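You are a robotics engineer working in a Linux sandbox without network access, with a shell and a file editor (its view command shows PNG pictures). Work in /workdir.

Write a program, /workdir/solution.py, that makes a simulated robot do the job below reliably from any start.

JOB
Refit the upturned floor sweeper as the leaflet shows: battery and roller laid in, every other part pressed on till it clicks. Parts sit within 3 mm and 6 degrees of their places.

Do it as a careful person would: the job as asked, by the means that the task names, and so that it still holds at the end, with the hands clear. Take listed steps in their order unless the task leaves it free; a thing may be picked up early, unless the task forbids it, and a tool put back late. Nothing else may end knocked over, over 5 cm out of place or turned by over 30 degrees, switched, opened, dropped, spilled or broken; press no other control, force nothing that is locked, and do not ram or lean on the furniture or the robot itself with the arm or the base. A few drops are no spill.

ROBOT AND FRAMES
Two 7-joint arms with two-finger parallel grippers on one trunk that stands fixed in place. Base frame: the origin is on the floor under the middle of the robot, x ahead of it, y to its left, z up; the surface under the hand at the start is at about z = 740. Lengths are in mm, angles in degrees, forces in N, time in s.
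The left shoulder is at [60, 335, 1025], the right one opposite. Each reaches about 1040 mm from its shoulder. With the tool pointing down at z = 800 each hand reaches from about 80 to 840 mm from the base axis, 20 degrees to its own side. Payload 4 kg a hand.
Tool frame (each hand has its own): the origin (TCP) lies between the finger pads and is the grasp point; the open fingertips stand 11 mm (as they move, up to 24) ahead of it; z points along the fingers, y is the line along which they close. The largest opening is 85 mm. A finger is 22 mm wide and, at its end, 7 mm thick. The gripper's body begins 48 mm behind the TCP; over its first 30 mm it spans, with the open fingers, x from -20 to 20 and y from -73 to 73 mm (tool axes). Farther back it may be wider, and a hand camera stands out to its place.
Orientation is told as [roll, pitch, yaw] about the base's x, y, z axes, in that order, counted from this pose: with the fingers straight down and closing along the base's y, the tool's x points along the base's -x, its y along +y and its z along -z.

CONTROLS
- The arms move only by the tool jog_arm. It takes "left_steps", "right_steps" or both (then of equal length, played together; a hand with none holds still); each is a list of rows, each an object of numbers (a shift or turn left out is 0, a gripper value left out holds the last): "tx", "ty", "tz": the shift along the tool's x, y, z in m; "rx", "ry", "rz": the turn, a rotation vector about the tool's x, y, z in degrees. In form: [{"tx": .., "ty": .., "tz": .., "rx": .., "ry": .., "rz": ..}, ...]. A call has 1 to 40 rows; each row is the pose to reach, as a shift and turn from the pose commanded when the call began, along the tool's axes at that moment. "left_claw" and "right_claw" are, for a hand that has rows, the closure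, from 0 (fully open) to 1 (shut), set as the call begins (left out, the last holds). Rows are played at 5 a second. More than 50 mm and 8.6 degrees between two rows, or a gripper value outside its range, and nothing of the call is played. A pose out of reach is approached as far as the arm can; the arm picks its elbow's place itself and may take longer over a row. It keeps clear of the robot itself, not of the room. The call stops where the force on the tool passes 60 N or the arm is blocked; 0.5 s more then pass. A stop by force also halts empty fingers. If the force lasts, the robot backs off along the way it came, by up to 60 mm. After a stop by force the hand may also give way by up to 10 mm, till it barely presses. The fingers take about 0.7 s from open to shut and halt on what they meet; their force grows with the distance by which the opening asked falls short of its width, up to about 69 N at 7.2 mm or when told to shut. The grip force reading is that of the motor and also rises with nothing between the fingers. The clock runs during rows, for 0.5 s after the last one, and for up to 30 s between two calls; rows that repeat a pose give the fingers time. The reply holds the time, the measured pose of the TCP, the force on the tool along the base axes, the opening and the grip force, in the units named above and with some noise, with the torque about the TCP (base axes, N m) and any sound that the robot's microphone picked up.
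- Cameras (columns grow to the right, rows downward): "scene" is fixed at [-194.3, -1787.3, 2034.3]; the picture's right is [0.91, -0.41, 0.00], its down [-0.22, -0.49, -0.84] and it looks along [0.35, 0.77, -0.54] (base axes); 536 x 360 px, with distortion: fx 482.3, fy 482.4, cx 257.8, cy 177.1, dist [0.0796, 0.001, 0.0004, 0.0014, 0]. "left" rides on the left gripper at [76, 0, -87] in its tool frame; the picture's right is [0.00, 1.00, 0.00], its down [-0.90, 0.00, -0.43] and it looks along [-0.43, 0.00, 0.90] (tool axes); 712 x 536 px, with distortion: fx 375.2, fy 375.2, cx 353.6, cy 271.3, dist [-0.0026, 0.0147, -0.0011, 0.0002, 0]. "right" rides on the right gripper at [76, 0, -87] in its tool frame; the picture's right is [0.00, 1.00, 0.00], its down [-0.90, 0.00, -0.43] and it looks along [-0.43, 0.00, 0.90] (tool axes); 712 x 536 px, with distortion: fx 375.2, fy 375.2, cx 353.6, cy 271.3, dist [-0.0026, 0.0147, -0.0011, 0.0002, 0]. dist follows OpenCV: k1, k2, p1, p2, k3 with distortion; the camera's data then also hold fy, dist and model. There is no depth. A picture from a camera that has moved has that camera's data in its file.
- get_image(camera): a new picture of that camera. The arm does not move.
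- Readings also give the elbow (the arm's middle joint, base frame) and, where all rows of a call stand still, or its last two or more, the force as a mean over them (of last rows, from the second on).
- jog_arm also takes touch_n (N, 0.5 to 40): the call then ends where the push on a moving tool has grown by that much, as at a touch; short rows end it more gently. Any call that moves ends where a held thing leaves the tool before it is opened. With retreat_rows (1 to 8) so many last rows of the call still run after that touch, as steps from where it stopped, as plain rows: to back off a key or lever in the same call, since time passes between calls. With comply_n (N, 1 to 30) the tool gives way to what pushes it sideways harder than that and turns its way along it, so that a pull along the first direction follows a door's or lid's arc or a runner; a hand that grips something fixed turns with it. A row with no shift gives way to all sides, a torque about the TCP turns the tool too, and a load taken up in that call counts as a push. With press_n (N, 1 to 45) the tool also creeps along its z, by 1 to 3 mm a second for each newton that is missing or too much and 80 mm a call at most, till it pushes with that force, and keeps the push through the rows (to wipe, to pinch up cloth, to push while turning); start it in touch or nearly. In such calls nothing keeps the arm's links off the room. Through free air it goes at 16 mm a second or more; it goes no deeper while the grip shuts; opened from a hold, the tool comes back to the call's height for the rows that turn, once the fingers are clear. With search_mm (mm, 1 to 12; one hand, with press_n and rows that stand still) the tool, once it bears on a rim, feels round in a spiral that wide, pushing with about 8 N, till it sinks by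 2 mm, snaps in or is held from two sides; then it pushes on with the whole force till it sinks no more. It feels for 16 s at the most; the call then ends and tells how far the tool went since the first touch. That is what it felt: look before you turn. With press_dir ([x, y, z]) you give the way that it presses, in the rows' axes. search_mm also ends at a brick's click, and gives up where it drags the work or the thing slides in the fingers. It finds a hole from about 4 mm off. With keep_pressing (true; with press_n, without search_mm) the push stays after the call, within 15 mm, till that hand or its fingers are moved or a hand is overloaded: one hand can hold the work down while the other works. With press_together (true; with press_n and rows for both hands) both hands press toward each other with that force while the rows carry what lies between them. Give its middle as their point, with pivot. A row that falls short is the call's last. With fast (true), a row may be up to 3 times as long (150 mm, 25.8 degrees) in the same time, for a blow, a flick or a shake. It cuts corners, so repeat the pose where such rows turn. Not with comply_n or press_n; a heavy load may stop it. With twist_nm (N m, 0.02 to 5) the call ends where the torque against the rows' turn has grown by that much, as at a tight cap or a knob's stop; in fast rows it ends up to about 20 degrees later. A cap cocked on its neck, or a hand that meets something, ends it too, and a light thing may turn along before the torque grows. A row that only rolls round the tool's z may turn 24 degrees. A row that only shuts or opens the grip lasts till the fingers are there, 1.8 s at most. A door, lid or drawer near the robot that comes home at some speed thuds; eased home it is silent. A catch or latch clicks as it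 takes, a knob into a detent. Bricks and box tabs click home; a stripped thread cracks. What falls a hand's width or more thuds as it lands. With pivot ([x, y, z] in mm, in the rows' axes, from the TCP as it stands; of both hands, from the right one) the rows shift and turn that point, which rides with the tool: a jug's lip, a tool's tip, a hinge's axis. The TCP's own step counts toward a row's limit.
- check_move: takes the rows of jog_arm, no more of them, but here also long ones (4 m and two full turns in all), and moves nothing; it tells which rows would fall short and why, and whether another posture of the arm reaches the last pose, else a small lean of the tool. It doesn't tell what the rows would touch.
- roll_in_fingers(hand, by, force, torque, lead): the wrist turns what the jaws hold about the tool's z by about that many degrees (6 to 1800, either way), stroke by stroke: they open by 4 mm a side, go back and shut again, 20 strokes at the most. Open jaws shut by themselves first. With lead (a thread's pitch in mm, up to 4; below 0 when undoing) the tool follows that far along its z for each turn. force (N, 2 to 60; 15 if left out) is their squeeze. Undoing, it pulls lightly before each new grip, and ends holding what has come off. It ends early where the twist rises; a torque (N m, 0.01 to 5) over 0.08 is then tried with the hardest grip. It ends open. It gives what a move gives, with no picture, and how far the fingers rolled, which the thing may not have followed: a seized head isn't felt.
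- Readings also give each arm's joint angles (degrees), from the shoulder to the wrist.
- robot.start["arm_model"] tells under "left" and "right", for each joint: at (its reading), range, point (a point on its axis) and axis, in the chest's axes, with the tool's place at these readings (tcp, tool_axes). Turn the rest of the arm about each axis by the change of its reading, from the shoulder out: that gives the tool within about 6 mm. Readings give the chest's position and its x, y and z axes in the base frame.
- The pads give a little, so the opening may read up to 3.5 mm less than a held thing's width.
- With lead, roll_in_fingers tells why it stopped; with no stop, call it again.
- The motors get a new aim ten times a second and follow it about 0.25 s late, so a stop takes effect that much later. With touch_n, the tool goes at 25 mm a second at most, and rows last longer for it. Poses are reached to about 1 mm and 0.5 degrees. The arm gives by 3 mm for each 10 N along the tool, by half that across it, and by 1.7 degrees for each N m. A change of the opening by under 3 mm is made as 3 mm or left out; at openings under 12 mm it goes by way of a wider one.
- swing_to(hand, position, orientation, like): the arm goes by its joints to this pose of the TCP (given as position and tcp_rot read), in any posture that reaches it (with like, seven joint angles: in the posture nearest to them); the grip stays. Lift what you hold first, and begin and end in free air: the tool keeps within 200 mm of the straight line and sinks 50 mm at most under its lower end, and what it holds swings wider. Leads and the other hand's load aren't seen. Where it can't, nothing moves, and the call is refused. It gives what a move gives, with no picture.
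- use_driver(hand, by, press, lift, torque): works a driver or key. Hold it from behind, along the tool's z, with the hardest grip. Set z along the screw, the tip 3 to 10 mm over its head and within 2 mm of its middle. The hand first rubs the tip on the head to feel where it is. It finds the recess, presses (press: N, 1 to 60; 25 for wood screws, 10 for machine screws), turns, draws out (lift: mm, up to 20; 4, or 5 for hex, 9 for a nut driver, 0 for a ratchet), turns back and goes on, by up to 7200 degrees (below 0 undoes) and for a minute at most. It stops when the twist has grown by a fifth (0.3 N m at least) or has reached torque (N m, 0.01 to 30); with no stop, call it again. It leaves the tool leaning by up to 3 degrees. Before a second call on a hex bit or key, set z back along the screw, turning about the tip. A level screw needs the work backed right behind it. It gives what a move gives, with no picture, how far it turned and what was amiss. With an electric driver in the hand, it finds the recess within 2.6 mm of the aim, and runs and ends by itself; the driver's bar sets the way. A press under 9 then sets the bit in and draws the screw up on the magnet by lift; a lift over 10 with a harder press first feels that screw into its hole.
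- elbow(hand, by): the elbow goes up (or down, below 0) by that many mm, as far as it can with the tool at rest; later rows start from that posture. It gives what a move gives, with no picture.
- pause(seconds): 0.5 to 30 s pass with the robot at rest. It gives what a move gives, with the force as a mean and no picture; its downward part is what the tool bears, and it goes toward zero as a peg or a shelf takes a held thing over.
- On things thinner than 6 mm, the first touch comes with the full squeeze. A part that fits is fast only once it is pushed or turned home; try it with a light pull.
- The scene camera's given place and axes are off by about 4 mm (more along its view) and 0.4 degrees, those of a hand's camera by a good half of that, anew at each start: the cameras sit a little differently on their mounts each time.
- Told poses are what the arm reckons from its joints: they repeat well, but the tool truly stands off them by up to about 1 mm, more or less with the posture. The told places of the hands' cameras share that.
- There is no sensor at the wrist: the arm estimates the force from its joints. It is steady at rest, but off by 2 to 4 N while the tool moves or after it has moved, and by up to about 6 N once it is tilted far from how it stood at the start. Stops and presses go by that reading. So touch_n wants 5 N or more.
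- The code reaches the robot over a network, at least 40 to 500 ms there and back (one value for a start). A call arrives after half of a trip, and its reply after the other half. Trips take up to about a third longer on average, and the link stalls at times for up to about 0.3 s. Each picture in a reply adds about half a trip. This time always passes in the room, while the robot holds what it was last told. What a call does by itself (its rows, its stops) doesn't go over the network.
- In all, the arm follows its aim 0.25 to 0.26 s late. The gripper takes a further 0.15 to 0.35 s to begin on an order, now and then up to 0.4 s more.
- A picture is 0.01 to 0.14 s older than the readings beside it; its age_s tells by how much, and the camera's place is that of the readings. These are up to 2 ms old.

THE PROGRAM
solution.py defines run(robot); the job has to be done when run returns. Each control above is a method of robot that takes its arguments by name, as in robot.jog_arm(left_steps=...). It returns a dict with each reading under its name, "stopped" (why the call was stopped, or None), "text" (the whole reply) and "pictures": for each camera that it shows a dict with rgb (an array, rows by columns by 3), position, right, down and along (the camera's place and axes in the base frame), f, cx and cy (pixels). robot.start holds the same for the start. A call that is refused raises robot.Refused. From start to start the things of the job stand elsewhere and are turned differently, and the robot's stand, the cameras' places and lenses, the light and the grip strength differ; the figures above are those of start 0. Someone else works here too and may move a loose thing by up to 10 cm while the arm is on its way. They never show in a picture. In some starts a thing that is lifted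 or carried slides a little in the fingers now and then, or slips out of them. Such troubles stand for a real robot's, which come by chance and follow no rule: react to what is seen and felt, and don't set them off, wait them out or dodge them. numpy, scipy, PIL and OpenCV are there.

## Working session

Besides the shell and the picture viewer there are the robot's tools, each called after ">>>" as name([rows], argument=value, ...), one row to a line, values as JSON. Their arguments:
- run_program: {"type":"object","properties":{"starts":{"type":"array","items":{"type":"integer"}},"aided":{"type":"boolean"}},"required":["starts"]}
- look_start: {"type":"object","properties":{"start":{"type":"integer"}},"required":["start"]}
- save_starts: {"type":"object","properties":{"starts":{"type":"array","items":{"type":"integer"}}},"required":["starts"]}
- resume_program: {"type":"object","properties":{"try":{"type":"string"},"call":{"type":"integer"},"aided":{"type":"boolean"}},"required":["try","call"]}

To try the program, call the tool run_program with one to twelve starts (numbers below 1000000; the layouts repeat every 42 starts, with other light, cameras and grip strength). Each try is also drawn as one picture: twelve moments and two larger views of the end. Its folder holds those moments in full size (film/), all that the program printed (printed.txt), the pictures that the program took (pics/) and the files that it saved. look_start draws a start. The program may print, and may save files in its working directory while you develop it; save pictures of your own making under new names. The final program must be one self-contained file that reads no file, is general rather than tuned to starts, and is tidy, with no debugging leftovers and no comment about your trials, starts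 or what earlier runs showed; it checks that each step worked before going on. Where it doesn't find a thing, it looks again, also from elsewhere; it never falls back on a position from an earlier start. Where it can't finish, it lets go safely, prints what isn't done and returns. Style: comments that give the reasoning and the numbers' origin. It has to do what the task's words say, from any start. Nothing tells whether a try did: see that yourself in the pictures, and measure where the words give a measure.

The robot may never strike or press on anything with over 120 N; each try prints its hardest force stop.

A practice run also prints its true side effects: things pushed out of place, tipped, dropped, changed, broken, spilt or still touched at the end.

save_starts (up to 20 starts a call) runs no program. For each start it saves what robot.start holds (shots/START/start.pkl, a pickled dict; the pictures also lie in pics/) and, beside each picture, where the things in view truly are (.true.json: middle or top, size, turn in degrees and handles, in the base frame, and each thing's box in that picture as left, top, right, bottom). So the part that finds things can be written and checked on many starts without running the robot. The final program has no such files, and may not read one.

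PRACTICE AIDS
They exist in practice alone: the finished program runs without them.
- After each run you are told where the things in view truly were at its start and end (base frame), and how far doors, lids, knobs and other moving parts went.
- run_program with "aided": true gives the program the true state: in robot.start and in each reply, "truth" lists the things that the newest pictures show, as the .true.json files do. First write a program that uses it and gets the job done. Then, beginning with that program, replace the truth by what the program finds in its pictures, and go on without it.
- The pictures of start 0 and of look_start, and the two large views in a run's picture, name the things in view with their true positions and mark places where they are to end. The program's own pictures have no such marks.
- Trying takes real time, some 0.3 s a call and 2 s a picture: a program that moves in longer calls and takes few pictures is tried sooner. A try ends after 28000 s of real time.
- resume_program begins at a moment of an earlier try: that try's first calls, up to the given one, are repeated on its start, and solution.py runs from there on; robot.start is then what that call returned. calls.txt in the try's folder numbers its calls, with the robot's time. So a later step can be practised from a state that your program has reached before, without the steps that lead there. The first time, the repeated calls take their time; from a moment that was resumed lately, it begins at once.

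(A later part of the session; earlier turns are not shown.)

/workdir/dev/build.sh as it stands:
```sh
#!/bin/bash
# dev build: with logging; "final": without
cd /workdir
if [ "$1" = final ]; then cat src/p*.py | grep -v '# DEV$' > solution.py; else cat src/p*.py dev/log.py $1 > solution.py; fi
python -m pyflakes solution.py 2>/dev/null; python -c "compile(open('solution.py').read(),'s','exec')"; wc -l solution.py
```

```bash
cd /workdir && cat src/p3_vision.py; sed -n '1,9p;70,400p' src/p4_search.py | head -c 15500
```

```text
# ----------------------------------------------------------------------------
# Pictures, and fitting a model's edges to them.
# ----------------------------------------------------------------------------
# Shades of each colour, measured on the things under varied light and glare: the means, then
# the spreads, of log(red / green), log(blue / green) and log(brightness / white).
SHADES = {
    "blue": [(-0.14, 0.17, -0.22, 0.08, 0.06, 0.20), (-0.46, 0.34, -0.50, 0.10, 0.05, 0.25)],
    "teal": [(-0.46, -0.01, -0.30, 0.15, 0.03, 0.20), (-0.42, -0.07, -0.65, 0.15, 0.06, 0.30)],
    "orange": [(0.40, -0.67, -0.40, 0.05, 0.11, 0.14), (0.51, -0.87, -0.70, 0.06, 0.10, 0.25)],
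    "grey": [(0.00, 0.00, -0.70, 0.025, 0.025, 0.32), (0.07, -0.09, -1.30, 0.06, 0.07, 0.40)],
    "white": [(0.00, 0.00, 0.00, 0.025, 0.025, 0.10), (0.01, -0.01, -0.15, 0.03, 0.03, 0.14)],
    "wood": [(0.11, -0.19, -0.11, 0.025, 0.04, 0.12), (0.16, -0.30, -0.45, 0.035, 0.06, 0.30)],
    "mat": [(-0.08, -0.10, -0.52, 0.025, 0.028, 0.16), (-0.08, -0.14, -1.00, 0.05, 0.05, 0.45)],
}
COLOURS = list(SHADES)


def colour_chances(rgb, white):
    """For each pixel, the chance of each of COLOURS."""
    rgb = rgb / white + 0.02
    features = np.log([rgb[..., 0] / rgb[..., 1], rgb[..., 2] / rgb[..., 1], rgb.mean(-1)])
    likely = [sum((1 + sum(((f - m) / s) ** 2 for f, m, s in zip(features, shade[:3], shade[3:])) / 6) ** -4.5
                  / float(np.prod(shade[3:])) for shade in shades) for shades in SHADES.values()]  # Student's t
    return np.stack(likely, -1) / (sum(likely) + 0.1)[..., None]


def slopes_of(rgb):
    """Slopes of brightness and two colour differences, and the brightness to judge them by."""
    mix = np.float32([[0.33, 0.34, 0.33], [1.1, -1.1, 0], [0.45, 0.45, -0.9]])
    image = cv2.transform(cv2.GaussianBlur(rgb, (0, 0), 0.8), mix)
    return (np.dstack([cv2.Sobel(image, cv2.CV_32F, *d, scale=0.125) for d in ((1, 0), (0, 1))]),
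            cv2.GaussianBlur(image[..., 0], (0, 0), 2.0).clip(0, 0.9) + 0.1)


def packed(image, kind):
    """An image of values up to 1 as whole numbers, which take less memory."""
    return (image * np.iinfo(kind).max).round().astype(kind)


def sample(image, pixels):
    """The values of a packed image at the pixels."""
    grid = pixels.reshape(len(pixels), -1, 2).astype(np.float32)
    values = cv2.remap(image, grid, None, cv2.INTER_LINEAR, borderMode=cv2.BORDER_REPLICATE)
    return values.reshape(pixels.shape[:-1] + image.shape[2:]) / np.float32(np.iinfo(image.dtype).max)


def told_pose(picture):
    axes = np.array([picture["right"], picture["down"], picture["along"]]).T
    return pose(picture["position"], Rotation.from_matrix(axes).as_matrix())


class Camera:
    """What is learnt about one hand camera: its place on the hand and its colour cast."""

    def __init__(self, picture, tool):
        # Its told place and the tool's reading differ steadily by about 1 mm. The hand is
        # steered by the reading, so pictures are placed by it too, through the stated mount.
        self.bias = shift(*apply(tool, np.array([75.8, 0, -87])) - picture["position"])
        self.mount = inv(tool) @ self.bias @ told_pose(picture)
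        self.error = np.eye(4)
        self.accord = np.eye(4)  # moves its pictures of the whole table to agree with the other hand's
        self.white = np.ones(3, np.float32)

    def balance(self, views, floor=None):
        """Take the sweeper's floor for white: at the given points, or else the brightest broad area."""
        for view in views:
            view.plan = None
        if floor is None:
            pixels = np.vstack([view.rgb[::6, ::6].reshape(-1, 3) for view in views]) / np.float32(255)
            band = 93, 98  # percentiles of brightness: the very brightest is glare
        else:
            pixels = np.vstack([sample(view.rgb, view.pixels(floor))[view.sees(floor)] for view in views])
            band = 50, 85  # the darker half holds the wells and the shadows
        if len(pixels):
            low, high = np.percentile(pixels.min(1), band)
            self.white = np.median(pixels[(pixels.min(1) >= low) & (pixels.min(1) <= high)], axis=0)


class View:
    """One picture, with the pose of the hand that took it and what blocks its sight."""

    def __init__(self, picture, camera, width):
        self.camera, self.told = camera, camera.bias @ told_pose(picture)
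        self.tool = self.told @ inv(camera.mount)
        self.focal = np.array([picture["f"], picture.get("fy", picture["f"])])
        self.centre = np.array([picture["cx"], picture["cy"]])
        self.lens = np.array(picture.get("dist", np.zeros(5)), float)
        self.hands = [(hand_solid(round(width), 1), self.tool)]
        self.rgb = np.ascontiguousarray(picture["rgb"], np.uint8)
        self.size = np.array(self.rgb.shape[1::-1])
        slopes, brightness = slopes_of(self.rgb / np.float32(255))
        self.slopes, self.brightness = packed(slopes, np.int16), packed(brightness, np.uint8)
        # Most of a picture is plain, so the median slope measures the grain.
        self.grain = float(np.median(np.linalg.norm(slopes[::3, ::3, :3], axis=2)))
        self.plan = None  # its features as seen from straight above, once they are needed

    @property
    def frame(self):
        return self.told @ self.camera.error

    def move(self, T):
        """Correct the picture's place."""
        self.told, self.tool = T @ self.told, T @ self.tool
        self.hands[0] = self.hands[0][0], self.tool

    def project(self, points):
        """Pixels of points given in the camera's frame."""
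        x, y = (points[:, :2] / np.maximum(points[:, 2:], 1.0)).clip(-1.5, 1.5).T
        k1, k2, p1, p2, k3 = self.lens
        r = x * x + y * y
        bulge = 1 + r * (k1 + r * (k2 + r * k3))
        return np.c_[x * bulge + 2 * p1 * x * y + p2 * (r + 2 * x * x),
                     y * bulge + 2 * p2 * x * y + p1 * (r + 2 * y * y)] * self.focal + self.centre

    def pixels(self, points):
        return self.project(apply(inv(self.frame), points))

    def sees(self, points, blockers=()):
        """Which points lie in the picture with no finger, table or other thing before them."""
        pixels, eye = self.pixels(points), self.frame[:3, 3]
        seen = ((pixels > 4) & (pixels < self.size - 5)).all(1) & ((points - eye) @ self.frame[:3, 2] > 20)
        seen &= points[:, 2] > TABLE - 4
        for solid, T, grow in [(*hand, 1.5) for hand in self.hands] + [(*b, 0.5) for b in blockers]:
            back = inv(T)
            seen[seen] = ~solid.hides(apply(back, points[seen]), apply(back, eye), grow)
        return seen


class Outline:
    """The edge samples of a model that one view shows, and where the picture has them."""

    def __init__(self, model, T, view, blockers):
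        index = model.seen_edges(apply(inv(T), view.frame[:3, 3]))
        index = index[view.sees(apply(T, model.points[index]), blockers)]
        self.view, self.index = view, index
        self.points, self.steps = model.points[index], model.steps[index]

    def match(self, T, reach):
        """Look across each sample, up to `reach` pixels, for an edge that runs its way."""
        view = self.view
        local = inv(view.frame) @ T
        middle = view.project(apply(local, self.points))
        along = view.project(apply(local, self.points + self.steps)) - middle
        self.length = np.minimum(np.linalg.norm(along, axis=1), 8.0)
        along = unit(along)
        self.across = along[:, ::-1] * (1, -1)
        stride = 0.5 if reach < 4 else 1.0
        offsets = np.arange(-np.ceil(reach) - stride, np.ceil(reach) + 1.5 * stride, stride)
        line = middle[:, None] + offsets[:, None] * self.across[:, None]
        slopes = sum(sample(view.slopes, line + k * 0.3 * (self.length[:, None] * along)[:, None])
                     for k in (-1, 0, 1)) / 3
        over, lengthwise = (np.linalg.norm(slopes[..., :3] * d[:, None, :1] + slopes[..., 3:] * d[:, None, 1:], axis=2)
                            for d in (self.across, along))
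        contrast = (over - lengthwise - 1.2 * view.grain).clip(0)[:, 1:-1] / sample(view.brightness, line)[:, 1:-1]
        peak = (over[:, 1:-1] > over[:, :-2]) & (over[:, 1:-1] >= over[:, 2:])
        strength = peak * contrast / (contrast + 0.012)  # saturates, so that grey on grey counts too
        best = (strength * np.exp(-(offsets[1:-1] / reach) ** 2)).argmax(1)
        rows = np.arange(len(best))
        before, at, after = (over[rows, best + k] for k in range(3))
        self.gap = offsets[best + 1] + stride * (0.5 * (before - after) / (before - 2 * at + after - 1e-9)).clip(-1, 1)
        self.strength = strength[rows, best]
        self.found = middle + self.gap[:, None] * self.across

    def equations(self, T, scale):
        """Residuals, their weights, and their slopes by the model's and the camera's pose."""
        frame = self.view.frame
        world = apply(T, self.points)
        local = apply(inv(frame), world)
        residual = np.einsum("ij,ij->i", self.found - self.view.project(local), self.across)
        slope = np.c_[self.across, -np.einsum("ij,ij->i", self.across, local[:, :2] / local[:, 2:])]
        slope *= self.view.focal[0] / local[:, 2:]
        in_world = slope @ frame[:3, :3].T
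        # Neighbouring samples err alike: 25 px of edge count as one measurement good to 0.4 px.
        weight = self.strength ** 2 * self.length / 25 / 0.4 ** 2 / (1 + (residual / scale) ** 2) ** 2
        return (residual, weight, np.c_[in_world, np.cross(world - T[:3, 3], in_world)],
                -np.c_[slope, np.cross(local, slope)])


def outlines(model, T, views, blockers):
    return [o for o in (Outline(model, T, view, blockers) for view in views) if len(o.index) > 3]


def stiffness(*sigmas):
    """A prior's weights from its spreads in x, y, z (mm) and about them (degrees)."""
    return np.diag(1 / (np.array(sigmas, float) * np.r_[1, 1, 1, np.radians([1, 1, 1])]) ** 2)


FLAT = stiffness(10, 10, 0.1, 0.05, 0.05, 10)  # for a thing that lies flat on the ground
ROUGH, FINE = (9, 7, 5, 4, 3, 2.5, 2), (3, 2.5, 2, 2)  # search reaches in px, round by round


def fit(model, T, views, prior, reaches=ROUGH, blockers=()):
    """Move the model from T onto the views' edges; the prior holds it back."""
    anchor = T
    for count, reach in enumerate(reaches):
        if count % 2 == 0:
            seen = outlines(model, T, views, blockers)
        for outline in seen:
            outline.match(T, reach)
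        for _ in range(2):
            H, g = prior.copy(), prior @ offset(T, anchor)
            for outline in seen:
                residual, weight, J, _ = outline.equations(T, 0.6 * reach)
                H += J.T @ (J * weight[:, None])
                g += J.T @ (residual * weight)
            T = nudged(T, np.linalg.solve(H, g))
    return T


def edge_support(model, T, views, blockers=()):
    """The share of the visible edge length that the pictures confirm, and that length in px."""
    confirmed = total = 0.0
    for outline in outlines(model, T, views, blockers):
        outline.match(T, 2.5)
        confirmed += outline.length @ (outline.strength * np.exp(-0.5 * (outline.gap / 1.1) ** 2))
        total += outline.length.sum()
    return confirmed / (total + 20), total


def colour_support(model, T, views, blockers=()):
    """How well the model's visible surface has its own colours in the pictures, from 0 to 1."""
    chances = [0.0]
    for view in views:
        index = model.seen_patches(apply(inv(T), view.frame[:3, 3]))[::3]
        index = index[view.sees(apply(T, model.patches[index]), blockers)]
        if len(index):
            seen = colour_chances(sample(view.rgb, view.pixels(apply(T, model.patches[index]))), view.camera.white)
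            chances += [row[COLOURS.index(colour)] for row, colour in zip(seen, model.patch_colours[index])]
    return np.mean(chances)


def calibrate(model, T, views, prior):
    """Fit a model's pose and a camera's error on its mount together, from that camera's views."""
    camera, anchor = views[0].camera, T
    prior = block_diag(prior, stiffness(2.5, 2.5, 2.5, 0.3, 0.3, 0.3))  # the stated size of that error
    for reach in ROUGH + FINE:
        seen = outlines(model, T, views, ())
        for outline in seen:
            outline.match(T, reach)
        for _ in range(2):
            H, g = prior.copy(), prior @ np.r_[offset(T, anchor), offset(camera.error, np.eye(4))]
            for outline in seen:
                residual, weight, *slopes = outline.equations(T, 0.6 * reach)
                J = np.hstack(slopes)
                H += J.T @ (J * weight[:, None])
                g += J.T @ (residual * weight)
            steps = np.linalg.solve(H, g)
            T, camera.error = nudged(T, steps[:6]), camera.error @ nudged(np.eye(4), steps[6:])
    return T


# ----------------------------------------------------------------------------
# The table's relief, and the search for a thing on it in any pose.
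# ----------------------------------------------------------------------------
def disk(radius):
    return cv2.getStructuringElement(cv2.MORPH_ELLIPSE, (2 * radius + 1,) * 2)


    slants = ((np.arange(140) + 0.5) / 70 - 1) * SPREAD
    rays = np.dstack([*np.meshgrid(slants, slants, indexing="ij"), -np.ones((140, 140))])
    points = view.frame[:3, 3] + (view.frame[2, 3] - TABLE) * rays.reshape(-1, 3)
    if view.plan is None:
        rgb = sample(view.rgb, resized(view.pixels(points).reshape(140, 140, 2), 2 * PIXELS))
        slopes, brightness = slopes_of(rgb)
        doubled = -sum((slopes[..., 3 + k] + 1j * slopes[..., k]) ** 2 for k in range(3))
        contrast = (np.sqrt(abs(doubled)) - 1.5 * view.grain).clip(0) / brightness
        edges = doubled / (abs(doubled) + 1e-12) * contrast / (contrast + 0.02)
        view.plan = packed(np.dstack([resized(edges.real, PIXELS), resized(edges.imag, PIXELS),
                                      colour_chances(resized(rgb, PIXELS), view.camera.white)]), np.int8)
    seen = cv2.erode(view.sees(points, blockers).reshape(140, 140).astype(np.uint8), disk(1))
    weight = resized(seen / (rays ** 2).sum(2) ** 2, PIXELS)[..., None]  # slanting sights count less
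    channels = [0, 1] + [2 + COLOURS.index(colour) for colour in colours]
    return np.dstack([weight, view.plan[..., channels] * (weight / 127)])


class Evidence:
    """The mean of what several pictures show at each point of a box over the table: edges and some colours.

    Where a surface really is, the pictures agree; above and below it they blur each other.
    """

    STEP = np.float32([3, 3, 6])

    def __init__(self, views, colours, low, high, blockers=()):
        self.views, self.low = views, np.float32(low)
        self.shape = ((np.array(high) - low) / self.STEP).astype(int) + 1
        self.means = np.zeros((self.shape[2], *self.shape[:2], 3 + len(colours)), np.float32)  # as plan_view's channels
        for view in views:
            plan, eye = plan_view(view, colours, blockers), view.frame[:3, 3]
            for layer, z in zip(self.means, low[2] + self.STEP[2] * np.arange(self.shape[2])):
                scale = PIXELS / 2 / SPREAD / max(eye[2] - z, 20)
                x, y = (self.low[:2] - eye[:2]) * scale + PIXELS / 2 - 0.5
                layer += cv2.warpAffine(plan, np.array([[self.STEP[1] * scale, 0, y], [0, self.STEP[0] * scale, x]]),
                                        layer.shape[1::-1], flags=cv2.INTER_LINEAR | cv2.WARP_INVERSE_MAP)
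        self.means /= self.means[..., :1] + 0.2

    def patch(self):
        """The points of the table that have the first colour, and how far it stretches around each."""
        bare = self.means[round((TABLE - self.low[2]) / self.STEP[2]), ..., 3] > 0.4
        bare = cv2.morphologyEx(np.uint8(bare), cv2.MORPH_CLOSE, disk(2))
        around = cv2.distanceTransform(np.pad(bare, 1), cv2.DIST_L2, 3)[1:-1, 1:-1] * self.STEP[0]
        return np.c_[np.argwhere(bare) * self.STEP[:2] + self.low[:2], np.full(bare.sum(), TABLE)], around[bare > 0]

    def cells(self, points):
        """Where the channels of each point begin in the flattened means."""
        x, y, z = (((points[..., k] - self.low[k]) / self.STEP[k] + 0.5).astype(np.int32).clip(0, self.shape[k] - 1)
                   for k in range(3))
        return ((z * self.shape[0] + x) * self.shape[1] + y) * self.means.shape[3]


class Template:
    """What a model in one attitude looks like from above: edges, colours, and a rim without them."""

    def __init__(self, model, attitude, ceiling):
        self.frame = attitude @ shift(*-model.middle)
        self.foot = apply(self.frame, model.corners)[:, 2].min()
        eye = 1e5 * attitude[2, :3]
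        count = int(np.clip(model.radius / 2, 35, 90))

        def some(index, points):
            index = index[apply(self.frame, points[index])[:, 2] < self.foot + ceiling]
            return RANDOM.choice(index, count, replace=len(index) < count)

        edges = model.seen_edges(eye)
        steps = model.steps @ attitude[:3, :3].T
        edges = some(edges[abs(unit(steps[edges])[:, 2]) < 0.95], model.points)
        patches = some(model.seen_patches(eye), model.patches)
        rim = np.repeat(model.points[edges], 12, 0)
        rim += 6 * unit(RANDOM.normal(size=rim.shape) * (1, 1, 0)) @ attitude[:3, :3]
        rim = rim[some(np.flatnonzero(~model.hides(rim - eye / 300, eye, 4.0)), rim)]
        nearest = np.linalg.norm(rim[:, None] - model.patches[patches], axis=2).argmin(1)
        self.points = np.float32(apply(self.frame, np.vstack([model.points[edges], model.patches[patches], rim])))
        self.turns = np.exp(-2j * np.arctan2(steps[edges, 1], steps[edges, 0])).astype(np.complex64)
        colours = np.array([3 + model.colours.index(colour) for colour in model.patch_colours[patches]])
        self.colours, self.count = np.r_[colours, colours[nearest]], count

    def poses(self, states):
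        """A state is a place, a lean (a rotation vector about x and y) and a yaw."""
        lean, yaw = (np.float32(Rotation.from_rotvec(states[:, 3:] * axes).as_matrix()) for axes in (X + Y, Z))
        return lean @ yaw, np.float32(states[:, :3])

    def scores(self, states, evidence):
        if len(states) > 3000:  # in batches, to spare memory
            return np.r_[self.scores(states[:3000], evidence), self.scores(states[3000:], evidence)]
        rotations, places = self.poses(states)
        cells = evidence.cells((rotations.reshape(-1, 3) @ self.points.T).reshape(len(states), 3, -1).swapaxes(1, 2)
                               + places[:, None])
        edges = evidence.means.take(cells[:, :self.count] + 1) + 1j * evidence.means.take(cells[:, :self.count] + 2)
        colours = evidence.means.take(cells[:, self.count:] + self.colours)
        # Edges count most, as colours shift with the light. The model's colour on the rim counts against it.
        return (2 * (edges @ self.turns * np.exp(-2j * states[:, 5])).real
                + colours @ np.repeat([1.0, -0.6], self.count)) / self.count


def guesses(model, attitude, evidence, terrain, lean):
    """Likely poses of a model near one attitude, bred from random ones: (score, pose) pairs."""
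    template = Template(model, attitude, evidence.shape[2] * evidence.STEP[2] - 10)
    count = 20000
    states = RANDOM.normal(size=(count, 6)) * (0, 0, 3, lean, lean, 0)
    states[:, 5] = RANDOM.uniform(-np.pi, np.pi, count)
    # Each first guess lays one of the model's patches on a spot that stands out in the model's main colour.
    chance = evidence.means[..., np.bincount(template.colours).argmax()].max(0).astype(float)
    chance = (chance - cv2.blur(chance, (int(model.radius) + 10,) * 2)).clip(0.01) ** 3
    cells = RANDOM.choice(chance.size, count, p=chance.ravel() / chance.sum())
    spots = evidence.low[:2] + np.transpose(np.unravel_index(cells, chance.shape)) * evidence.STEP[:2]
    patches = template.points[template.count + RANDOM.integers(template.count, size=count)]
    states[:, :2] = spots - np.einsum("nij,nj->ni", template.poses(states)[0], patches)[:, :2]
    ground = np.where(RANDOM.random(count) < 0.5, terrain.under(states, 12), terrain.under(spots))
    in_hole = RANDOM.integers(2, size=count) * (attitude[2, 2] > 0.99)
    states[:, 2] += ground - template.foot - model.peg * in_hole
    twist = min(8 / model.radius, 0.3)  # radians that move the model's rim about as far as a step in place does
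    for size in (1.0, 0.8, 0.6, 0.4, 0.3, 0.2, None):
        scores = template.scores(states, evidence)
        order = np.argsort(-scores)[:4000]
        # Only the best of each place and yaw lives on, which keeps the guesses varied.
        niches = np.round(states[order][:, [0, 1, 5]] / (30, 30, 0.5)) @ (1, 1e2, 1e4)
        order = order[np.sort(np.unique(niches, return_index=True)[1])[:120 if size else 12]]
        states = states[order]
        if size:
            children = np.repeat(states, 24, 0)
            children += size * RANDOM.normal(size=children.shape) * (6, 6, 5, *[twist * (lean > 0)] * 2, twist)
            states = np.vstack([states, children])
    return [(score, pose(place, rotation) @ template.frame)
            for score, rotation, place in zip(scores[order], *template.poses(states))]


def attitudes(model):
    """Ways a model may lie: a cube's 26 directions up, faces first, less twins. A long one may lean, but not stand."""
    ups = []
    for up in sorted(itertools.product((0, 1, -1), repeat=3), key=lambda v: np.abs(v).sum())[1:]:
        low = np.ptp(model.corners @ unit(up)) < 150
        if low and all(angle(twin[:3, :3] @ up, other) > 20 for twin in model.twins for other in ups):
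            ups.append(up)
    return [swing(up, Z) for up in ups]


def nearest_twin(model, T, goal):
    return min((T @ twin for twin in model.twins), key=lambda twin: apart(twin, goal)[1])


def alike(model, A, B, limit):
    """Whether two poses of a model are within the limit of each other, in mm and in degrees."""
    turned = np.einsum("ij,kij->k", A[:3, :3].T @ B[:3, :3], np.array(model.twins)[:, :3, :3]).max()  # 1 + 2 cos
    return np.linalg.norm((A - B)[:3, 3]) < limit and turned > 1 + 2 * np.cos(np.radians(limit))


def closest_views(views, middle, blockers, count=5):
    """The nearest views of a thing. They need only see just over its middle: the guard's can lie inside the roller."""
    point = middle + 10 * Z
    seeing = [view for view in views if view.sees(point[None], blockers)[0]]
    return sorted(seeing, key=lambda view: np.linalg.norm(view.frame[:3, 3] - point))[:count]


def rests(model, T, terrain, slack):
    """Whether a model touches the ground without sinking into it. Its pegs may stand in holes."""
    points = apply(T, model.patches)
    sunk = (terrain.under(points, -slack) - points[:, 2]).max() - model.peg * (T[2, 2] > 0.95)
    return sunk < slack and (points[:, 2] - terrain.under(points, slack)).min() < slack


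# Faint edges and shade keep a true pose's rating between 0.55 and 0.9; chance edges give up to about 0.45.
SURE, CERTAIN = 0.5, 0.7


def rating(model, T, views, blockers):
    """How well the pictures bear a pose out, from 0 to 1."""
    return 0.75 * edge_support(model, T, views, blockers)[0] + 0.25 * colour_support(model, T, views, blockers)


def merit(model, T, views, blockers):
    """Among rival poses at one place, the true one explains the most edge length."""
    share, length = edge_support(model, T, views, blockers)
    return (share - 0.5) * length


def levelled(model, T):
    """The pose set flat on the table."""
    return shift(*T[:2, 3], TABLE - model.corners[:, 2].min()) @ turn(Z, heading(T[:3, 0]))


def settled(model, T, terrain):
    """Poses that lie flat on the ground, if T is within 16 degrees of that: on the pegs, or with them in holes."""
    up, middle = np.round(0.52 * T[2, :3]), apply(T, model.middle)
    if not up.any():
        return []
    T = shift(*middle) @ swing(T[:3, :3] @ up, Z) @ shift(*-middle) @ T
    points = apply(T, np.vstack([model.corners, model.patches]))
    gap = (points[:, 2] - terrain.under(points, -3)).min()
    return [shift(z=-gap - depth) @ T for depth in {0, model.peg * (up[2] > 0)}]


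def resting_fit(model, starts, views, known, terrain, tumbles):
    """The best pose at rest that fits from the starts give, as a list of no or one (rating, pose) pair.

    While it is in doubt, it is tumbled at random and fitted again: guesses hardly tell how a small thing lies.
    """
    best, most, rated, flats = None, -np.inf, 0, []
    for k in range(len(starts) + tumbles):
        if k < len(starts):
            T = starts[k]
        elif best is None or not 0.2 < rated < CERTAIN:
            break
        else:
            tumble = np.r_[0, 0, 0, RANDOM.normal(size=3) * 12 / model.radius]
            T = nudged(best @ shift(*model.middle), tumble) @ shift(*-model.middle)
        T = fit(model, T, views, stiffness(10, 10, 5, 8, 8, 10), blockers=known)
        new = [flat for flat in settled(model, T, terrain) if not any(alike(model, flat, other, 3) for other in flats)]
        flats += new
        for T in [T] + [fit(model, flat, views, FLAT, blockers=known) for flat in new]:
            if rests(model, T, terrain, 4) and (worth := merit(model, T, views, known)) > most:
                best, most, rated = T, worth, rating(model, T, views, known)
    return [] if best is None else [(rated, best)]


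def flat_fit(model, starts, views, known):
    """The best flat pose that fits from the starts give, with its rating."""
    def best(starts):
        return max((fit(model, T, views, FLAT, blockers=known) for T in starts),
                   key=lambda T: merit(model, T, views, known))

    # Front and back look alike, and the round sweeper half fits in any yaw. A fit finds the yaw from 4 degrees off.
    T = best(best(starts) @ np.array(turns(48 if model is SWEEPER else 2)))
    return rating(model, T, views, known), levelled(model, T)


def search(model, evidence, known, lean, hints=()):
    """Poses of a model that the pictures bear out, one for each place: (rating, pose), best first.

    Lean is the spread of the guesses' tilt in radians, or 0 for a thing that stands flat on the table.
    Hints are poses to try besides the search's own guesses.
    """
    terrain = Terrain(known)
    ranked = sorted((guess for way in (attitudes(model) if lean else [np.eye(4)])
                     for guess in guesses(model, way, evidence, terrain, lean)), key=lambda guess: -guess[0])
    places = {}
    for T in [*hints, *(T for _, T in ranked)]:
        T = T if lean else levelled(model, T)
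        if rests(model, T, terrain, 9):
            spot = apply(T, model.middle)
            spot = next((p for p in places if np.linalg.norm(spot - p) < max(25, 0.7 * model.radius)), tuple(spot))
            if not any(alike(model, T, other, 12) for other in places.setdefault(spot, [])):
                places[spot].append(T)
    found = []
    for spot, rivals in list(places.items())[:10]:
        if lean:
            close = closest_views(evidence.views, spot, known)
            found += resting_fit(model, rivals[:8], close, known, terrain, tumbles=30 * (len(found) < 2))
        else:
            found.append(flat_fit(model, rivals[:8], evidence.views, known))
        if found and found[-1][0] > CERTAIN:
            break
    return sorted(found, key=lambda pair: -pair[0])
```

```bash
cd /workdir && dev/build.sh final && awk 'length>120' solution.py | wc -l && grep -nE "DEV|note\(|record\(|truth|pickle|open\(|import os|time\.sleep" solution.py; cp solution.py tmp/final_048.py
```

```text
2075 solution.py
0
```

>>> run_program(starts=[368,369,370,371,372,373,374,375,376,377,378,379])

```text
start 368: the program ran to its end; ended at 726 s after 319 calls; force stops 0; side effects: none; picture: runs/048_start368/film.png
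truly, at the start (base frame, mm): floor sweeper middle [681.0, -26.0, 775.0], turned -90.0 degrees; battery pack middle [774.0, 220.0, 776.0], turned -93.0 degrees; brush roller middle [563.0, 473.0, 757.0], turned 3.0 degrees; battery cover middle [777.0, -273.0, 761.0], turned -84.0 degrees; roller guard middle [646.0, -389.0, 759.0], turned 6.0 degrees; drive unit middle [566.0, 231.0, 788.0], turned -3.0 degrees; side brush middle [682.0, 225.0, 759.0], turned -93.0 degrees; drive unit middle [571.0, -295.0, 788.0], turned 6.0 degrees; side brush middle [686.0, -283.0, 759.0], turned -84.0 degrees; ball castor middle [881.0, 367.0, 759.0], turned -5.0 degrees; guard board middle [680.0, -324.0, 749.0], turned -84.0 degrees; roller board middle [673.0, 260.0, 749.0], turned -93.0 degrees
truly, at the end (base frame, mm): floor sweeper middle [693.0, -24.0, 775.0], turned -89.0 degrees; brush roller middle [679.0, -24.0, 802.0], turned -89.0 degrees; battery cover middle [753.0, -24.0, 814.0], turned -89.0 degrees; roller guard middle [679.0, -25.0, 812.0], turned 91.0 degrees; drive unit middle [692.0, 89.0, 806.0], turned 91.0 degrees; side brush middle [791.0, 67.0, 812.0], turned -89.0 degrees; drive unit middle [695.0, -137.0, 806.0], turned 90.0 degrees; side brush middle [793.0, -113.0, 812.0], turned -90.0 degrees; ball castor middle [814.0, -23.0, 815.0], turned -31.0 degrees
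Planning again: the drive unit slipped out of the fingers.

start 369: the program ran to its end; ended at 740 s after 298 calls; force stops 0; side effects: none; picture: runs/048_start369/film.png
truly, at the start (base frame, mm): floor sweeper middle [578.0, 28.0, 775.0], turned -88.0 degrees; battery pack middle [672.0, 266.0, 776.0], turned -90.0 degrees; brush roller middle [452.0, 390.0, 775.0], turned 46.0 degrees; battery cover middle [690.0, -235.0, 761.0], turned -87.0 degrees; roller guard middle [554.0, -344.0, 759.0], turned 3.0 degrees; drive unit middle [443.0, 244.0, 779.0], turned 140.0 degrees; side brush middle [579.0, 265.0, 759.0], turned -90.0 degrees; drive unit middle [483.0, -246.0, 788.0], turned 3.0 degrees; side brush middle [598.0, -240.0, 759.0], turned -87.0 degrees; ball castor middle [789.0, 368.0, 757.0], turned 31.0 degrees; roller board middle [569.0, 300.0, 749.0], turned -90.0 degrees; guard board middle [590.0, -280.0, 749.0], turned -87.0 degrees
truly, at the end (base frame, mm): floor sweeper middle [585.0, 29.0, 775.0], turned -88.0 degrees; brush roller middle [571.0, 28.0, 802.0], turned -88.0 degrees; battery cover middle [645.0, 31.0, 814.0], turned -88.0 degrees; roller guard middle [571.0, 28.0, 812.0], turned 92.0 degrees; drive unit middle [581.0, 142.0, 806.0], turned 92.0 degrees; side brush middle [681.0, 122.0, 812.0], turned -89.0 degrees; drive unit middle [589.0, -84.0, 806.0], turned -88.0 degrees; side brush middle [687.0, -58.0, 812.0], turned -89.0 degrees; ball castor middle [706.0, 33.0, 815.0], turned -112.0 degrees; roller board middle [569.0, 300.0, 749.0], turned -90.0 degrees; guard board middle [590.0, -280.0, 749.0], turned -87.0 degrees

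start 370: the program ran to its end; ended at 618 s after 277 calls; force stops 0; side effects: none; picture: runs/048_start370/film.png
truly, at the start (base frame, mm): floor sweeper middle [525.0, 12.0, 775.0], turned -89.0 degrees; battery pack middle [627.0, 258.0, 776.0], turned -93.0 degrees; brush roller middle [484.0, 363.0, 775.0], turned -3.0 degrees; battery cover middle [652.0, -225.0, 761.0], turned -90.0 degrees; roller guard middle [510.0, -326.0, 759.0], turned 0.0 degrees; drive unit middle [385.0, 258.0, 779.0], turned -167.0 degrees; side brush middle [535.0, 263.0, 759.0], turned -93.0 degrees; drive unit middle [445.0, -223.0, 788.0], turned 0.0 degrees; side brush middle [561.0, -224.0, 759.0], turned -90.0 degrees; ball castor middle [629.0, 355.0, 763.0], turned -93.0 degrees; roller board middle [526.0, 298.0, 749.0], turned -93.0 degrees; guard board middle [550.0, -264.0, 749.0], turned -90.0 degrees
truly, at the end (base frame, mm): floor sweeper middle [525.0, 12.0, 775.0], turned -89.0 degrees; brush roller middle [511.0, 12.0, 802.0], turned -89.0 degrees; battery cover middle [585.0, 13.0, 814.0], turned -89.0 degrees; roller guard middle [511.0, 12.0, 812.0], turned 91.0 degrees; drive unit middle [524.0, 125.0, 806.0], turned 91.0 degrees; side brush middle [623.0, 104.0, 812.0], turned -90.0 degrees; drive unit middle [527.0, -101.0, 806.0], turned -89.0 degrees; side brush middle [626.0, -76.0, 812.0], turned -89.0 degrees; ball castor middle [646.0, 14.0, 815.0], turned -118.0 degrees; roller board middle [526.0, 298.0, 749.0], turned -93.0 degrees; guard board middle [550.0, -264.0, 749.0], turned -90.0 degrees

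start 371: the program ran to its end; ended at 715 s after 304 calls; force stops 0; side effects: none; picture: runs/048_start371/film.png
truly, at the start (base frame, mm): floor sweeper middle [512.0, 60.0, 775.0], turned -88.0 degrees; battery pack middle [633.0, 325.0, 776.0], turned -90.0 degrees; brush roller middle [465.0, 452.0, 775.0], turned -166.0 degrees; battery cover middle [625.0, -173.0, 761.0], turned -90.0 degrees; roller guard middle [483.0, -274.0, 759.0], turned 0.0 degrees; drive unit middle [396.0, 278.0, 779.0], turned -140.0 degrees; side brush middle [541.0, 325.0, 759.0], turned -90.0 degrees; drive unit middle [418.0, -172.0, 788.0], turned 0.0 degrees; side brush middle [534.0, -172.0, 759.0], turned -90.0 degrees; ball castor middle [745.0, 425.0, 757.0], turned -108.0 degrees; roller board middle [530.0, 360.0, 749.0], turned -90.0 degrees; guard board middle [523.0, -212.0, 749.0], turned -90.0 degrees
truly, at the end (base frame, mm): floor sweeper middle [512.0, 60.0, 775.0], turned -88.0 degrees; brush roller middle [498.0, 60.0, 802.0], turned -88.0 degrees; battery cover middle [572.0, 62.0, 814.0], turned -89.0 degrees; roller guard middle [498.0, 60.0, 812.0], turned 92.0 degrees; drive unit middle [509.0, 173.0, 806.0], turned 92.0 degrees; side brush middle [608.0, 153.0, 812.0], turned -88.0 degrees; drive unit middle [515.0, -53.0, 806.0], turned -88.0 degrees; side brush middle [613.0, -27.0, 812.0], turned -89.0 degrees; ball castor middle [633.0, 64.0, 815.0], turned 176.0 degrees; roller board middle [530.0, 360.0, 749.0], turned -90.0 degrees; guard board middle [523.0, -212.0, 749.0], turned -90.0 degrees
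Planning again: the ball castor does not sit in the fingers as thought.

start 372: the program ran to its end; ended at 842 s after 303 calls; force stops 0; side effects: none; picture: runs/048_start372/film.png
truly, at the start (base frame, mm): floor sweeper middle [611.0, -47.0, 775.0], turned -92.0 degrees; battery pack middle [683.0, 225.0, 776.0], turned -90.0 degrees; brush roller middle [463.0, 355.0, 775.0], turned -118.0 degrees; battery cover middle [682.0, -294.0, 761.0], turned -93.0 degrees; roller guard middle [534.0, -388.0, 759.0], turned -3.0 degrees; drive unit middle [441.0, 192.0, 779.0], turned -130.0 degrees; side brush middle [591.0, 225.0, 759.0], turned -90.0 degrees; drive unit middle [494.0, -289.0, 779.0], turned -8.0 degrees; side brush middle [590.0, -289.0, 759.0], turned -93.0 degrees; ball castor middle [782.0, 400.0, 757.0], turned -36.0 degrees; roller board middle [580.0, 260.0, 749.0], turned -90.0 degrees; guard board middle [578.0, -328.0, 749.0], turned -93.0 degrees
truly, at the end (base frame, mm): floor sweeper middle [618.0, -48.0, 775.0], turned -93.0 degrees; brush roller middle [604.0, -48.0, 802.0], turned -93.0 degrees; battery cover middle [678.0, -52.0, 814.0], turned -93.0 degrees; roller guard middle [604.0, -47.0, 812.0], turned 87.0 degrees; drive unit middle [625.0, 65.0, 806.0], turned -93.0 degrees; side brush middle [722.0, 36.0, 812.0], turned -92.0 degrees; drive unit middle [612.0, -161.0, 806.0], turned -93.0 degrees; side brush middle [712.0, -144.0, 812.0], turned -94.0 degrees; ball castor middle [739.0, -55.0, 815.0], turned 47.0 degrees; guard board middle [578.0, -328.0, 749.0], turned -93.0 degrees; roller board middle [580.0, 260.0, 749.0], turned -90.0 degrees

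start 373: the program ran to its end; ended at 681 s after 316 calls; force stops 0; side effects: none; picture: runs/048_start373/film.png
truly, at the start (base frame, mm): floor sweeper middle [542.0, -32.0, 775.0], turned -88.0 degrees; battery pack middle [613.0, 223.0, 776.0], turned -91.0 degrees; brush roller middle [463.0, 373.0, 772.0], turned 91.0 degrees; battery cover middle [642.0, -279.0, 761.0], turned -89.0 degrees; roller guard middle [501.0, -382.0, 759.0], turned 1.0 degrees; drive unit middle [378.0, 333.0, 779.0], turned 164.0 degrees; side brush middle [520.0, 224.0, 759.0], turned -91.0 degrees; drive unit middle [620.0, -406.0, 779.0], turned -117.0 degrees; side brush middle [551.0, -280.0, 759.0], turned -89.0 degrees; ball castor middle [611.0, 320.0, 763.0], turned -91.0 degrees; roller board middle [510.0, 259.0, 749.0], turned -91.0 degrees; guard board middle [541.0, -320.0, 749.0], turned -89.0 degrees
truly, at the end (base frame, mm): floor sweeper middle [544.0, -32.0, 775.0], turned -89.0 degrees; brush roller middle [531.0, -33.0, 802.0], turned -89.0 degrees; battery cover middle [604.0, -30.0, 814.0], turned -88.0 degrees; roller guard middle [530.0, -32.0, 812.0], turned 92.0 degrees; drive unit middle [541.0, 81.0, 806.0], turned 92.0 degrees; side brush middle [641.0, 61.0, 812.0], turned -88.0 degrees; drive unit middle [547.0, -145.0, 806.0], turned -89.0 degrees; side brush middle [645.0, -119.0, 812.0], turned -89.0 degrees; ball castor middle [665.0, -29.0, 815.0], turned -131.0 degrees; guard board middle [541.0, -320.0, 749.0], turned -89.0 degrees; roller board middle [510.0, 259.0, 749.0], turned -91.0 degrees
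Planning again: the drive unit lies otherwise than planned.

start 374: the program ran to its end; ended at 590 s after 281 calls; force stops 0; side effects: none; picture: runs/048_start374/film.png
truly, at the start (base frame, mm): floor sweeper middle [586.0, 23.0, 775.0], turned -96.0 degrees; battery pack middle [671.0, 283.0, 776.0], turned -88.0 degrees; brush roller middle [476.0, 418.0, 773.0], turned 119.0 degrees; battery cover middle [682.0, -230.0, 761.0], turned -90.0 degrees; roller guard middle [540.0, -332.0, 759.0], turned 0.0 degrees; drive unit middle [463.0, 274.0, 788.0], turned 2.0 degrees; side brush middle [578.0, 279.0, 759.0], turned -88.0 degrees; drive unit middle [475.0, -230.0, 788.0], turned 0.0 degrees; side brush middle [591.0, -230.0, 759.0], turned -90.0 degrees; ball castor middle [663.0, 380.0, 763.0], turned -88.0 degrees; roller board middle [566.0, 313.0, 749.0], turned -88.0 degrees; guard board middle [580.0, -270.0, 749.0], turned -90.0 degrees
truly, at the end (base frame, mm): floor sweeper middle [595.0, 29.0, 775.0], turned -94.0 degrees; brush roller middle [580.0, 30.0, 802.0], turned -95.0 degrees; battery cover middle [655.0, 24.0, 814.0], turned -94.0 degrees; roller guard middle [581.0, 30.0, 812.0], turned 86.0 degrees; drive unit middle [604.0, 142.0, 806.0], turned 86.0 degrees; side brush middle [700.0, 111.0, 812.0], turned -95.0 degrees; drive unit middle [586.0, -84.0, 806.0], turned -95.0 degrees; side brush middle [686.0, -68.0, 812.0], turned -95.0 degrees; ball castor middle [715.0, 20.0, 815.0], turned -6.0 degrees; roller board middle [566.0, 313.0, 749.0], turned -88.0 degrees; guard board middle [580.0, -270.0, 749.0], turned -90.0 degrees
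truly, parts that move: pizza box right front ear turns from 90 (shut) to 0 (open) degrees: -0 at the start, -0 to -0 on the way, -0 at the end
Planning again: the ball castor lies otherwise than planned.

start 375: the program ran to its end; ended at 767 s after 309 calls; force stops 0; side effects: none; picture: runs/048_start375/film.png
truly, at the start (base frame, mm): floor sweeper middle [535.0, 55.0, 775.0], turned -88.0 degrees; battery pack middle [633.0, 325.0, 776.0], turned -90.0 degrees; brush roller middle [451.0, 435.0, 775.0], turned -163.0 degrees; battery cover middle [631.0, -183.0, 761.0], turned -88.0 degrees; roller guard middle [492.0, -289.0, 759.0], turned 2.0 degrees; drive unit middle [402.0, 284.0, 779.0], turned -139.0 degrees; side brush middle [541.0, 325.0, 759.0], turned -90.0 degrees; drive unit middle [392.0, -198.0, 779.0], turned 152.0 degrees; side brush middle [539.0, -185.0, 759.0], turned -88.0 degrees; ball castor middle [630.0, 422.0, 763.0], turned -90.0 degrees; guard board middle [530.0, -226.0, 749.0], turned -88.0 degrees; roller board middle [530.0, 360.0, 749.0], turned -90.0 degrees; sweeper leaflet middle [839.0, 170.0, 873.0], turned -95.0 degrees
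truly, at the end (base frame, mm): floor sweeper middle [535.0, 56.0, 775.0], turned -87.0 degrees; brush roller middle [520.0, 56.0, 802.0], turned -87.0 degrees; battery cover middle [595.0, 59.0, 814.0], turned -87.0 degrees; roller guard middle [521.0, 55.0, 812.0], turned 93.0 degrees; drive unit middle [529.0, 169.0, 806.0], turned 93.0 degrees; side brush middle [628.0, 150.0, 812.0], turned -90.0 degrees; drive unit middle [541.0, -57.0, 806.0], turned 93.0 degrees; side brush middle [638.0, -28.0, 812.0], turned -86.0 degrees; ball castor middle [656.0, 62.0, 815.0], turned -118.0 degrees; roller board middle [530.0, 360.0, 749.0], turned -90.0 degrees; guard board middle [530.0, -226.0, 749.0], turned -88.0 degrees
truly, parts that move: pizza box right front ear turns from 90 (shut) to 0 (open) degrees: -0 at the start, -0 to -0 on the way, -0 at the end
Planning again: the drive unit is not where it was.

start 376: the program ran to its end; ended at 615 s after 274 calls; force stops 0; side effects: none; picture: runs/048_start376/film.png
truly, at the start (base frame, mm): floor sweeper middle [532.0, -39.0, 775.0], turned -95.0 degrees; battery pack middle [617.0, 214.0, 776.0], turned -97.0 degrees; brush roller middle [516.0, 332.0, 775.0], turned 149.0 degrees; battery cover middle [632.0, -280.0, 761.0], turned -90.0 degrees; roller guard middle [548.0, -433.0, 756.0], turned -30.0 degrees; drive unit middle [396.0, 229.0, 779.0], turned -123.0 degrees; side brush middle [526.0, 225.0, 759.0], turned -97.0 degrees; drive unit middle [425.0, -280.0, 788.0], turned 0.0 degrees; side brush middle [541.0, -280.0, 759.0], turned -90.0 degrees; ball castor middle [626.0, 311.0, 763.0], turned -97.0 degrees; roller board middle [519.0, 261.0, 749.0],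 turned -97.0 degrees; guard board middle [530.0, -320.0, 749.0], turned -90.0 degrees
truly, at the end (base frame, mm): floor sweeper middle [532.0, -39.0, 775.0], turned -95.0 degrees; brush roller middle [518.0, -37.0, 802.0], turned -95.0 degrees; battery cover middle [592.0, -44.0, 814.0], turned -95.0 degrees; roller guard middle [518.0, -38.0, 812.0], turned 85.0 degrees; drive unit middle [541.0, 74.0, 806.0], turned -94.0 degrees; side brush middle [638.0, 43.0, 812.0], turned -95.0 degrees; drive unit middle [523.0, -152.0, 806.0], turned -95.0 degrees; side brush middle [623.0, -137.0, 812.0], turned -94.0 degrees; ball castor middle [653.0, -49.0, 815.0], turned -97.0 degrees; guard board middle [530.0, -320.0, 749.0], turned -90.0 degrees; roller board middle [519.0, 261.0, 749.0], turned -97.0 degrees

start 377: the program ran to its end; ended at 695 s after 285 calls; force stops 0; side effects: none; picture: runs/048_start377/film.png
truly, at the start (base frame, mm): floor sweeper middle [606.0, -41.0, 775.0], turned -93.0 degrees; battery pack middle [665.0, 232.0, 776.0], turned -91.0 degrees; brush roller middle [559.0, 383.0, 772.0], turned -125.0 degrees; battery cover middle [700.0, -280.0, 761.0], turned -88.0 degrees; roller guard middle [563.0, -388.0, 759.0], turned 2.0 degrees; drive unit middle [421.0, 212.0, 779.0], turned -118.0 degrees; side brush middle [572.0, 234.0, 759.0], turned -91.0 degrees; drive unit middle [494.0, -289.0, 788.0], turned 2.0 degrees; side brush middle [609.0, -284.0, 759.0], turned -88.0 degrees; ball castor middle [664.0, 329.0, 763.0], turned -91.0 degrees; roller board middle [562.0, 269.0, 749.0], turned -91.0 degrees; guard board middle [600.0, -324.0, 749.0], turned -88.0 degrees
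truly, at the end (base frame, mm): floor sweeper middle [614.0, -42.0, 775.0], turned -94.0 degrees; brush roller middle [600.0, -40.0, 802.0], turned -94.0 degrees; battery cover middle [674.0, -46.0, 814.0], turned -94.0 degrees; roller guard middle [600.0, -41.0, 812.0], turned 86.0 degrees; drive unit middle [621.0, 71.0, 806.0], turned 87.0 degrees; side brush middle [718.0, 42.0, 812.0], turned -94.0 degrees; drive unit middle [607.0, -154.0, 806.0], turned -94.0 degrees; side brush middle [707.0, -138.0, 812.0], turned -93.0 degrees; ball castor middle [735.0, -49.0, 815.0], turned -137.0 degrees; guard board middle [600.0, -324.0, 749.0], turned -88.0 degrees; roller board middle [562.0, 269.0, 749.0], turned -91.0 degrees
Planning again: the battery is not where it was.

start 378: the program ran to its end; ended at 689 s after 297 calls; force stops 0; side effects: none; picture: runs/048_start378/film.png
truly, at the start (base frame, mm): floor sweeper middle [649.0, -70.0, 775.0], turned -86.0 degrees; battery pack middle [724.0, 175.0, 776.0], turned -93.0 degrees; brush roller middle [581.0, 279.0, 775.0], turned -3.0 degrees; battery cover middle [729.0, -322.0, 761.0], turned -93.0 degrees; roller guard middle [582.0, -416.0, 759.0], turned -3.0 degrees; drive unit middle [482.0, 174.0, 779.0], turned -161.0 degrees; side brush middle [632.0, 179.0, 759.0], turned -93.0 degrees; drive unit middle [706.0, -453.0, 779.0], turned -110.0 degrees; side brush middle [638.0, -317.0, 759.0], turned -93.0 degrees; ball castor middle [726.0, 272.0, 763.0], turned -93.0 degrees; guard board middle [625.0, -356.0, 749.0], turned -93.0 degrees; roller board middle [623.0, 215.0, 749.0], turned -93.0 degrees
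truly, at the end (base frame, mm): floor sweeper middle [658.0, -70.0, 775.0], turned -85.0 degrees; brush roller middle [645.0, -71.0, 802.0], turned -85.0 degrees; battery cover middle [718.0, -65.0, 814.0], turned 95.0 degrees; roller guard middle [644.0, -71.0, 812.0], turned 95.0 degrees; drive unit middle [649.0, 43.0, 806.0], turned -85.0 degrees; side brush middle [749.0, 28.0, 812.0], turned -86.0 degrees; drive unit middle [668.0, -183.0, 806.0], turned 95.0 degrees; side brush middle [764.0, -151.0, 812.0], turned -86.0 degrees; ball castor middle [779.0, -60.0, 815.0], turned -101.0 degrees; guard board middle [625.0, -356.0, 749.0], turned -93.0 degrees

start 379: the program ran to its end; ended at 739 s after 292 calls; force stops 0; side effects: none; picture: runs/048_start379/film.png
truly, at the start (base frame, mm): floor sweeper middle [517.0, 21.0, 775.0], turned 100.0 degrees; battery pack middle [625.0, 283.0, 776.0], turned -91.0 degrees; brush roller middle [479.0, 383.0, 775.0], turned -1.0 degrees; battery cover middle [632.0, -230.0, 761.0], turned -90.0 degrees; roller guard middle [564.0, -385.0, 756.0], turned -27.0 degrees; drive unit middle [417.0, 287.0, 788.0], turned -1.0 degrees; side brush middle [532.0, 285.0, 759.0], turned -91.0 degrees; drive unit middle [450.0, -211.0, 779.0], turned -30.0 degrees; side brush middle [541.0, -230.0, 759.0], turned -90.0 degrees; ball castor middle [731.0, 389.0, 757.0], turned 102.0 degrees; guard board middle [530.0, -270.0, 749.0], turned -90.0 degrees; roller board middle [522.0, 320.0, 749.0], turned -91.0 degrees; sweeper leaflet middle [831.0, 50.0, 873.0], turned -97.0 degrees
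truly, at the end (base frame, mm): floor sweeper middle [518.0, 21.0, 775.0], turned 101.0 degrees; brush roller middle [531.0, 24.0, 802.0], turned 101.0 degrees; battery cover middle [459.0, 10.0, 814.0], turned -79.0 degrees; roller guard middle [531.0, 24.0, 812.0], turned 101.0 degrees; drive unit middle [497.0, 132.0, 806.0], turned -80.0 degrees; side brush middle [421.0, 85.0, 812.0], turned -140.0 degrees; drive unit middle [539.0, -90.0, 806.0], turned -79.0 degrees; side brush middle [451.0, -74.0, 812.0], turned -20.0 degrees; ball castor middle [399.0, -1.0, 815.0], turned -173.0 degrees; roller board middle [522.0, 320.0, 749.0], turned -91.0 degrees; guard board middle [530.0, -270.0, 749.0], turned -90.0 degrees
truly, parts that move: pizza box right front ear turns from 90 (shut) to 0 (open) degrees: -0 at the start, -0 to -0 on the way, -0 at the end
Planning again: the drive unit is not where it was.
```

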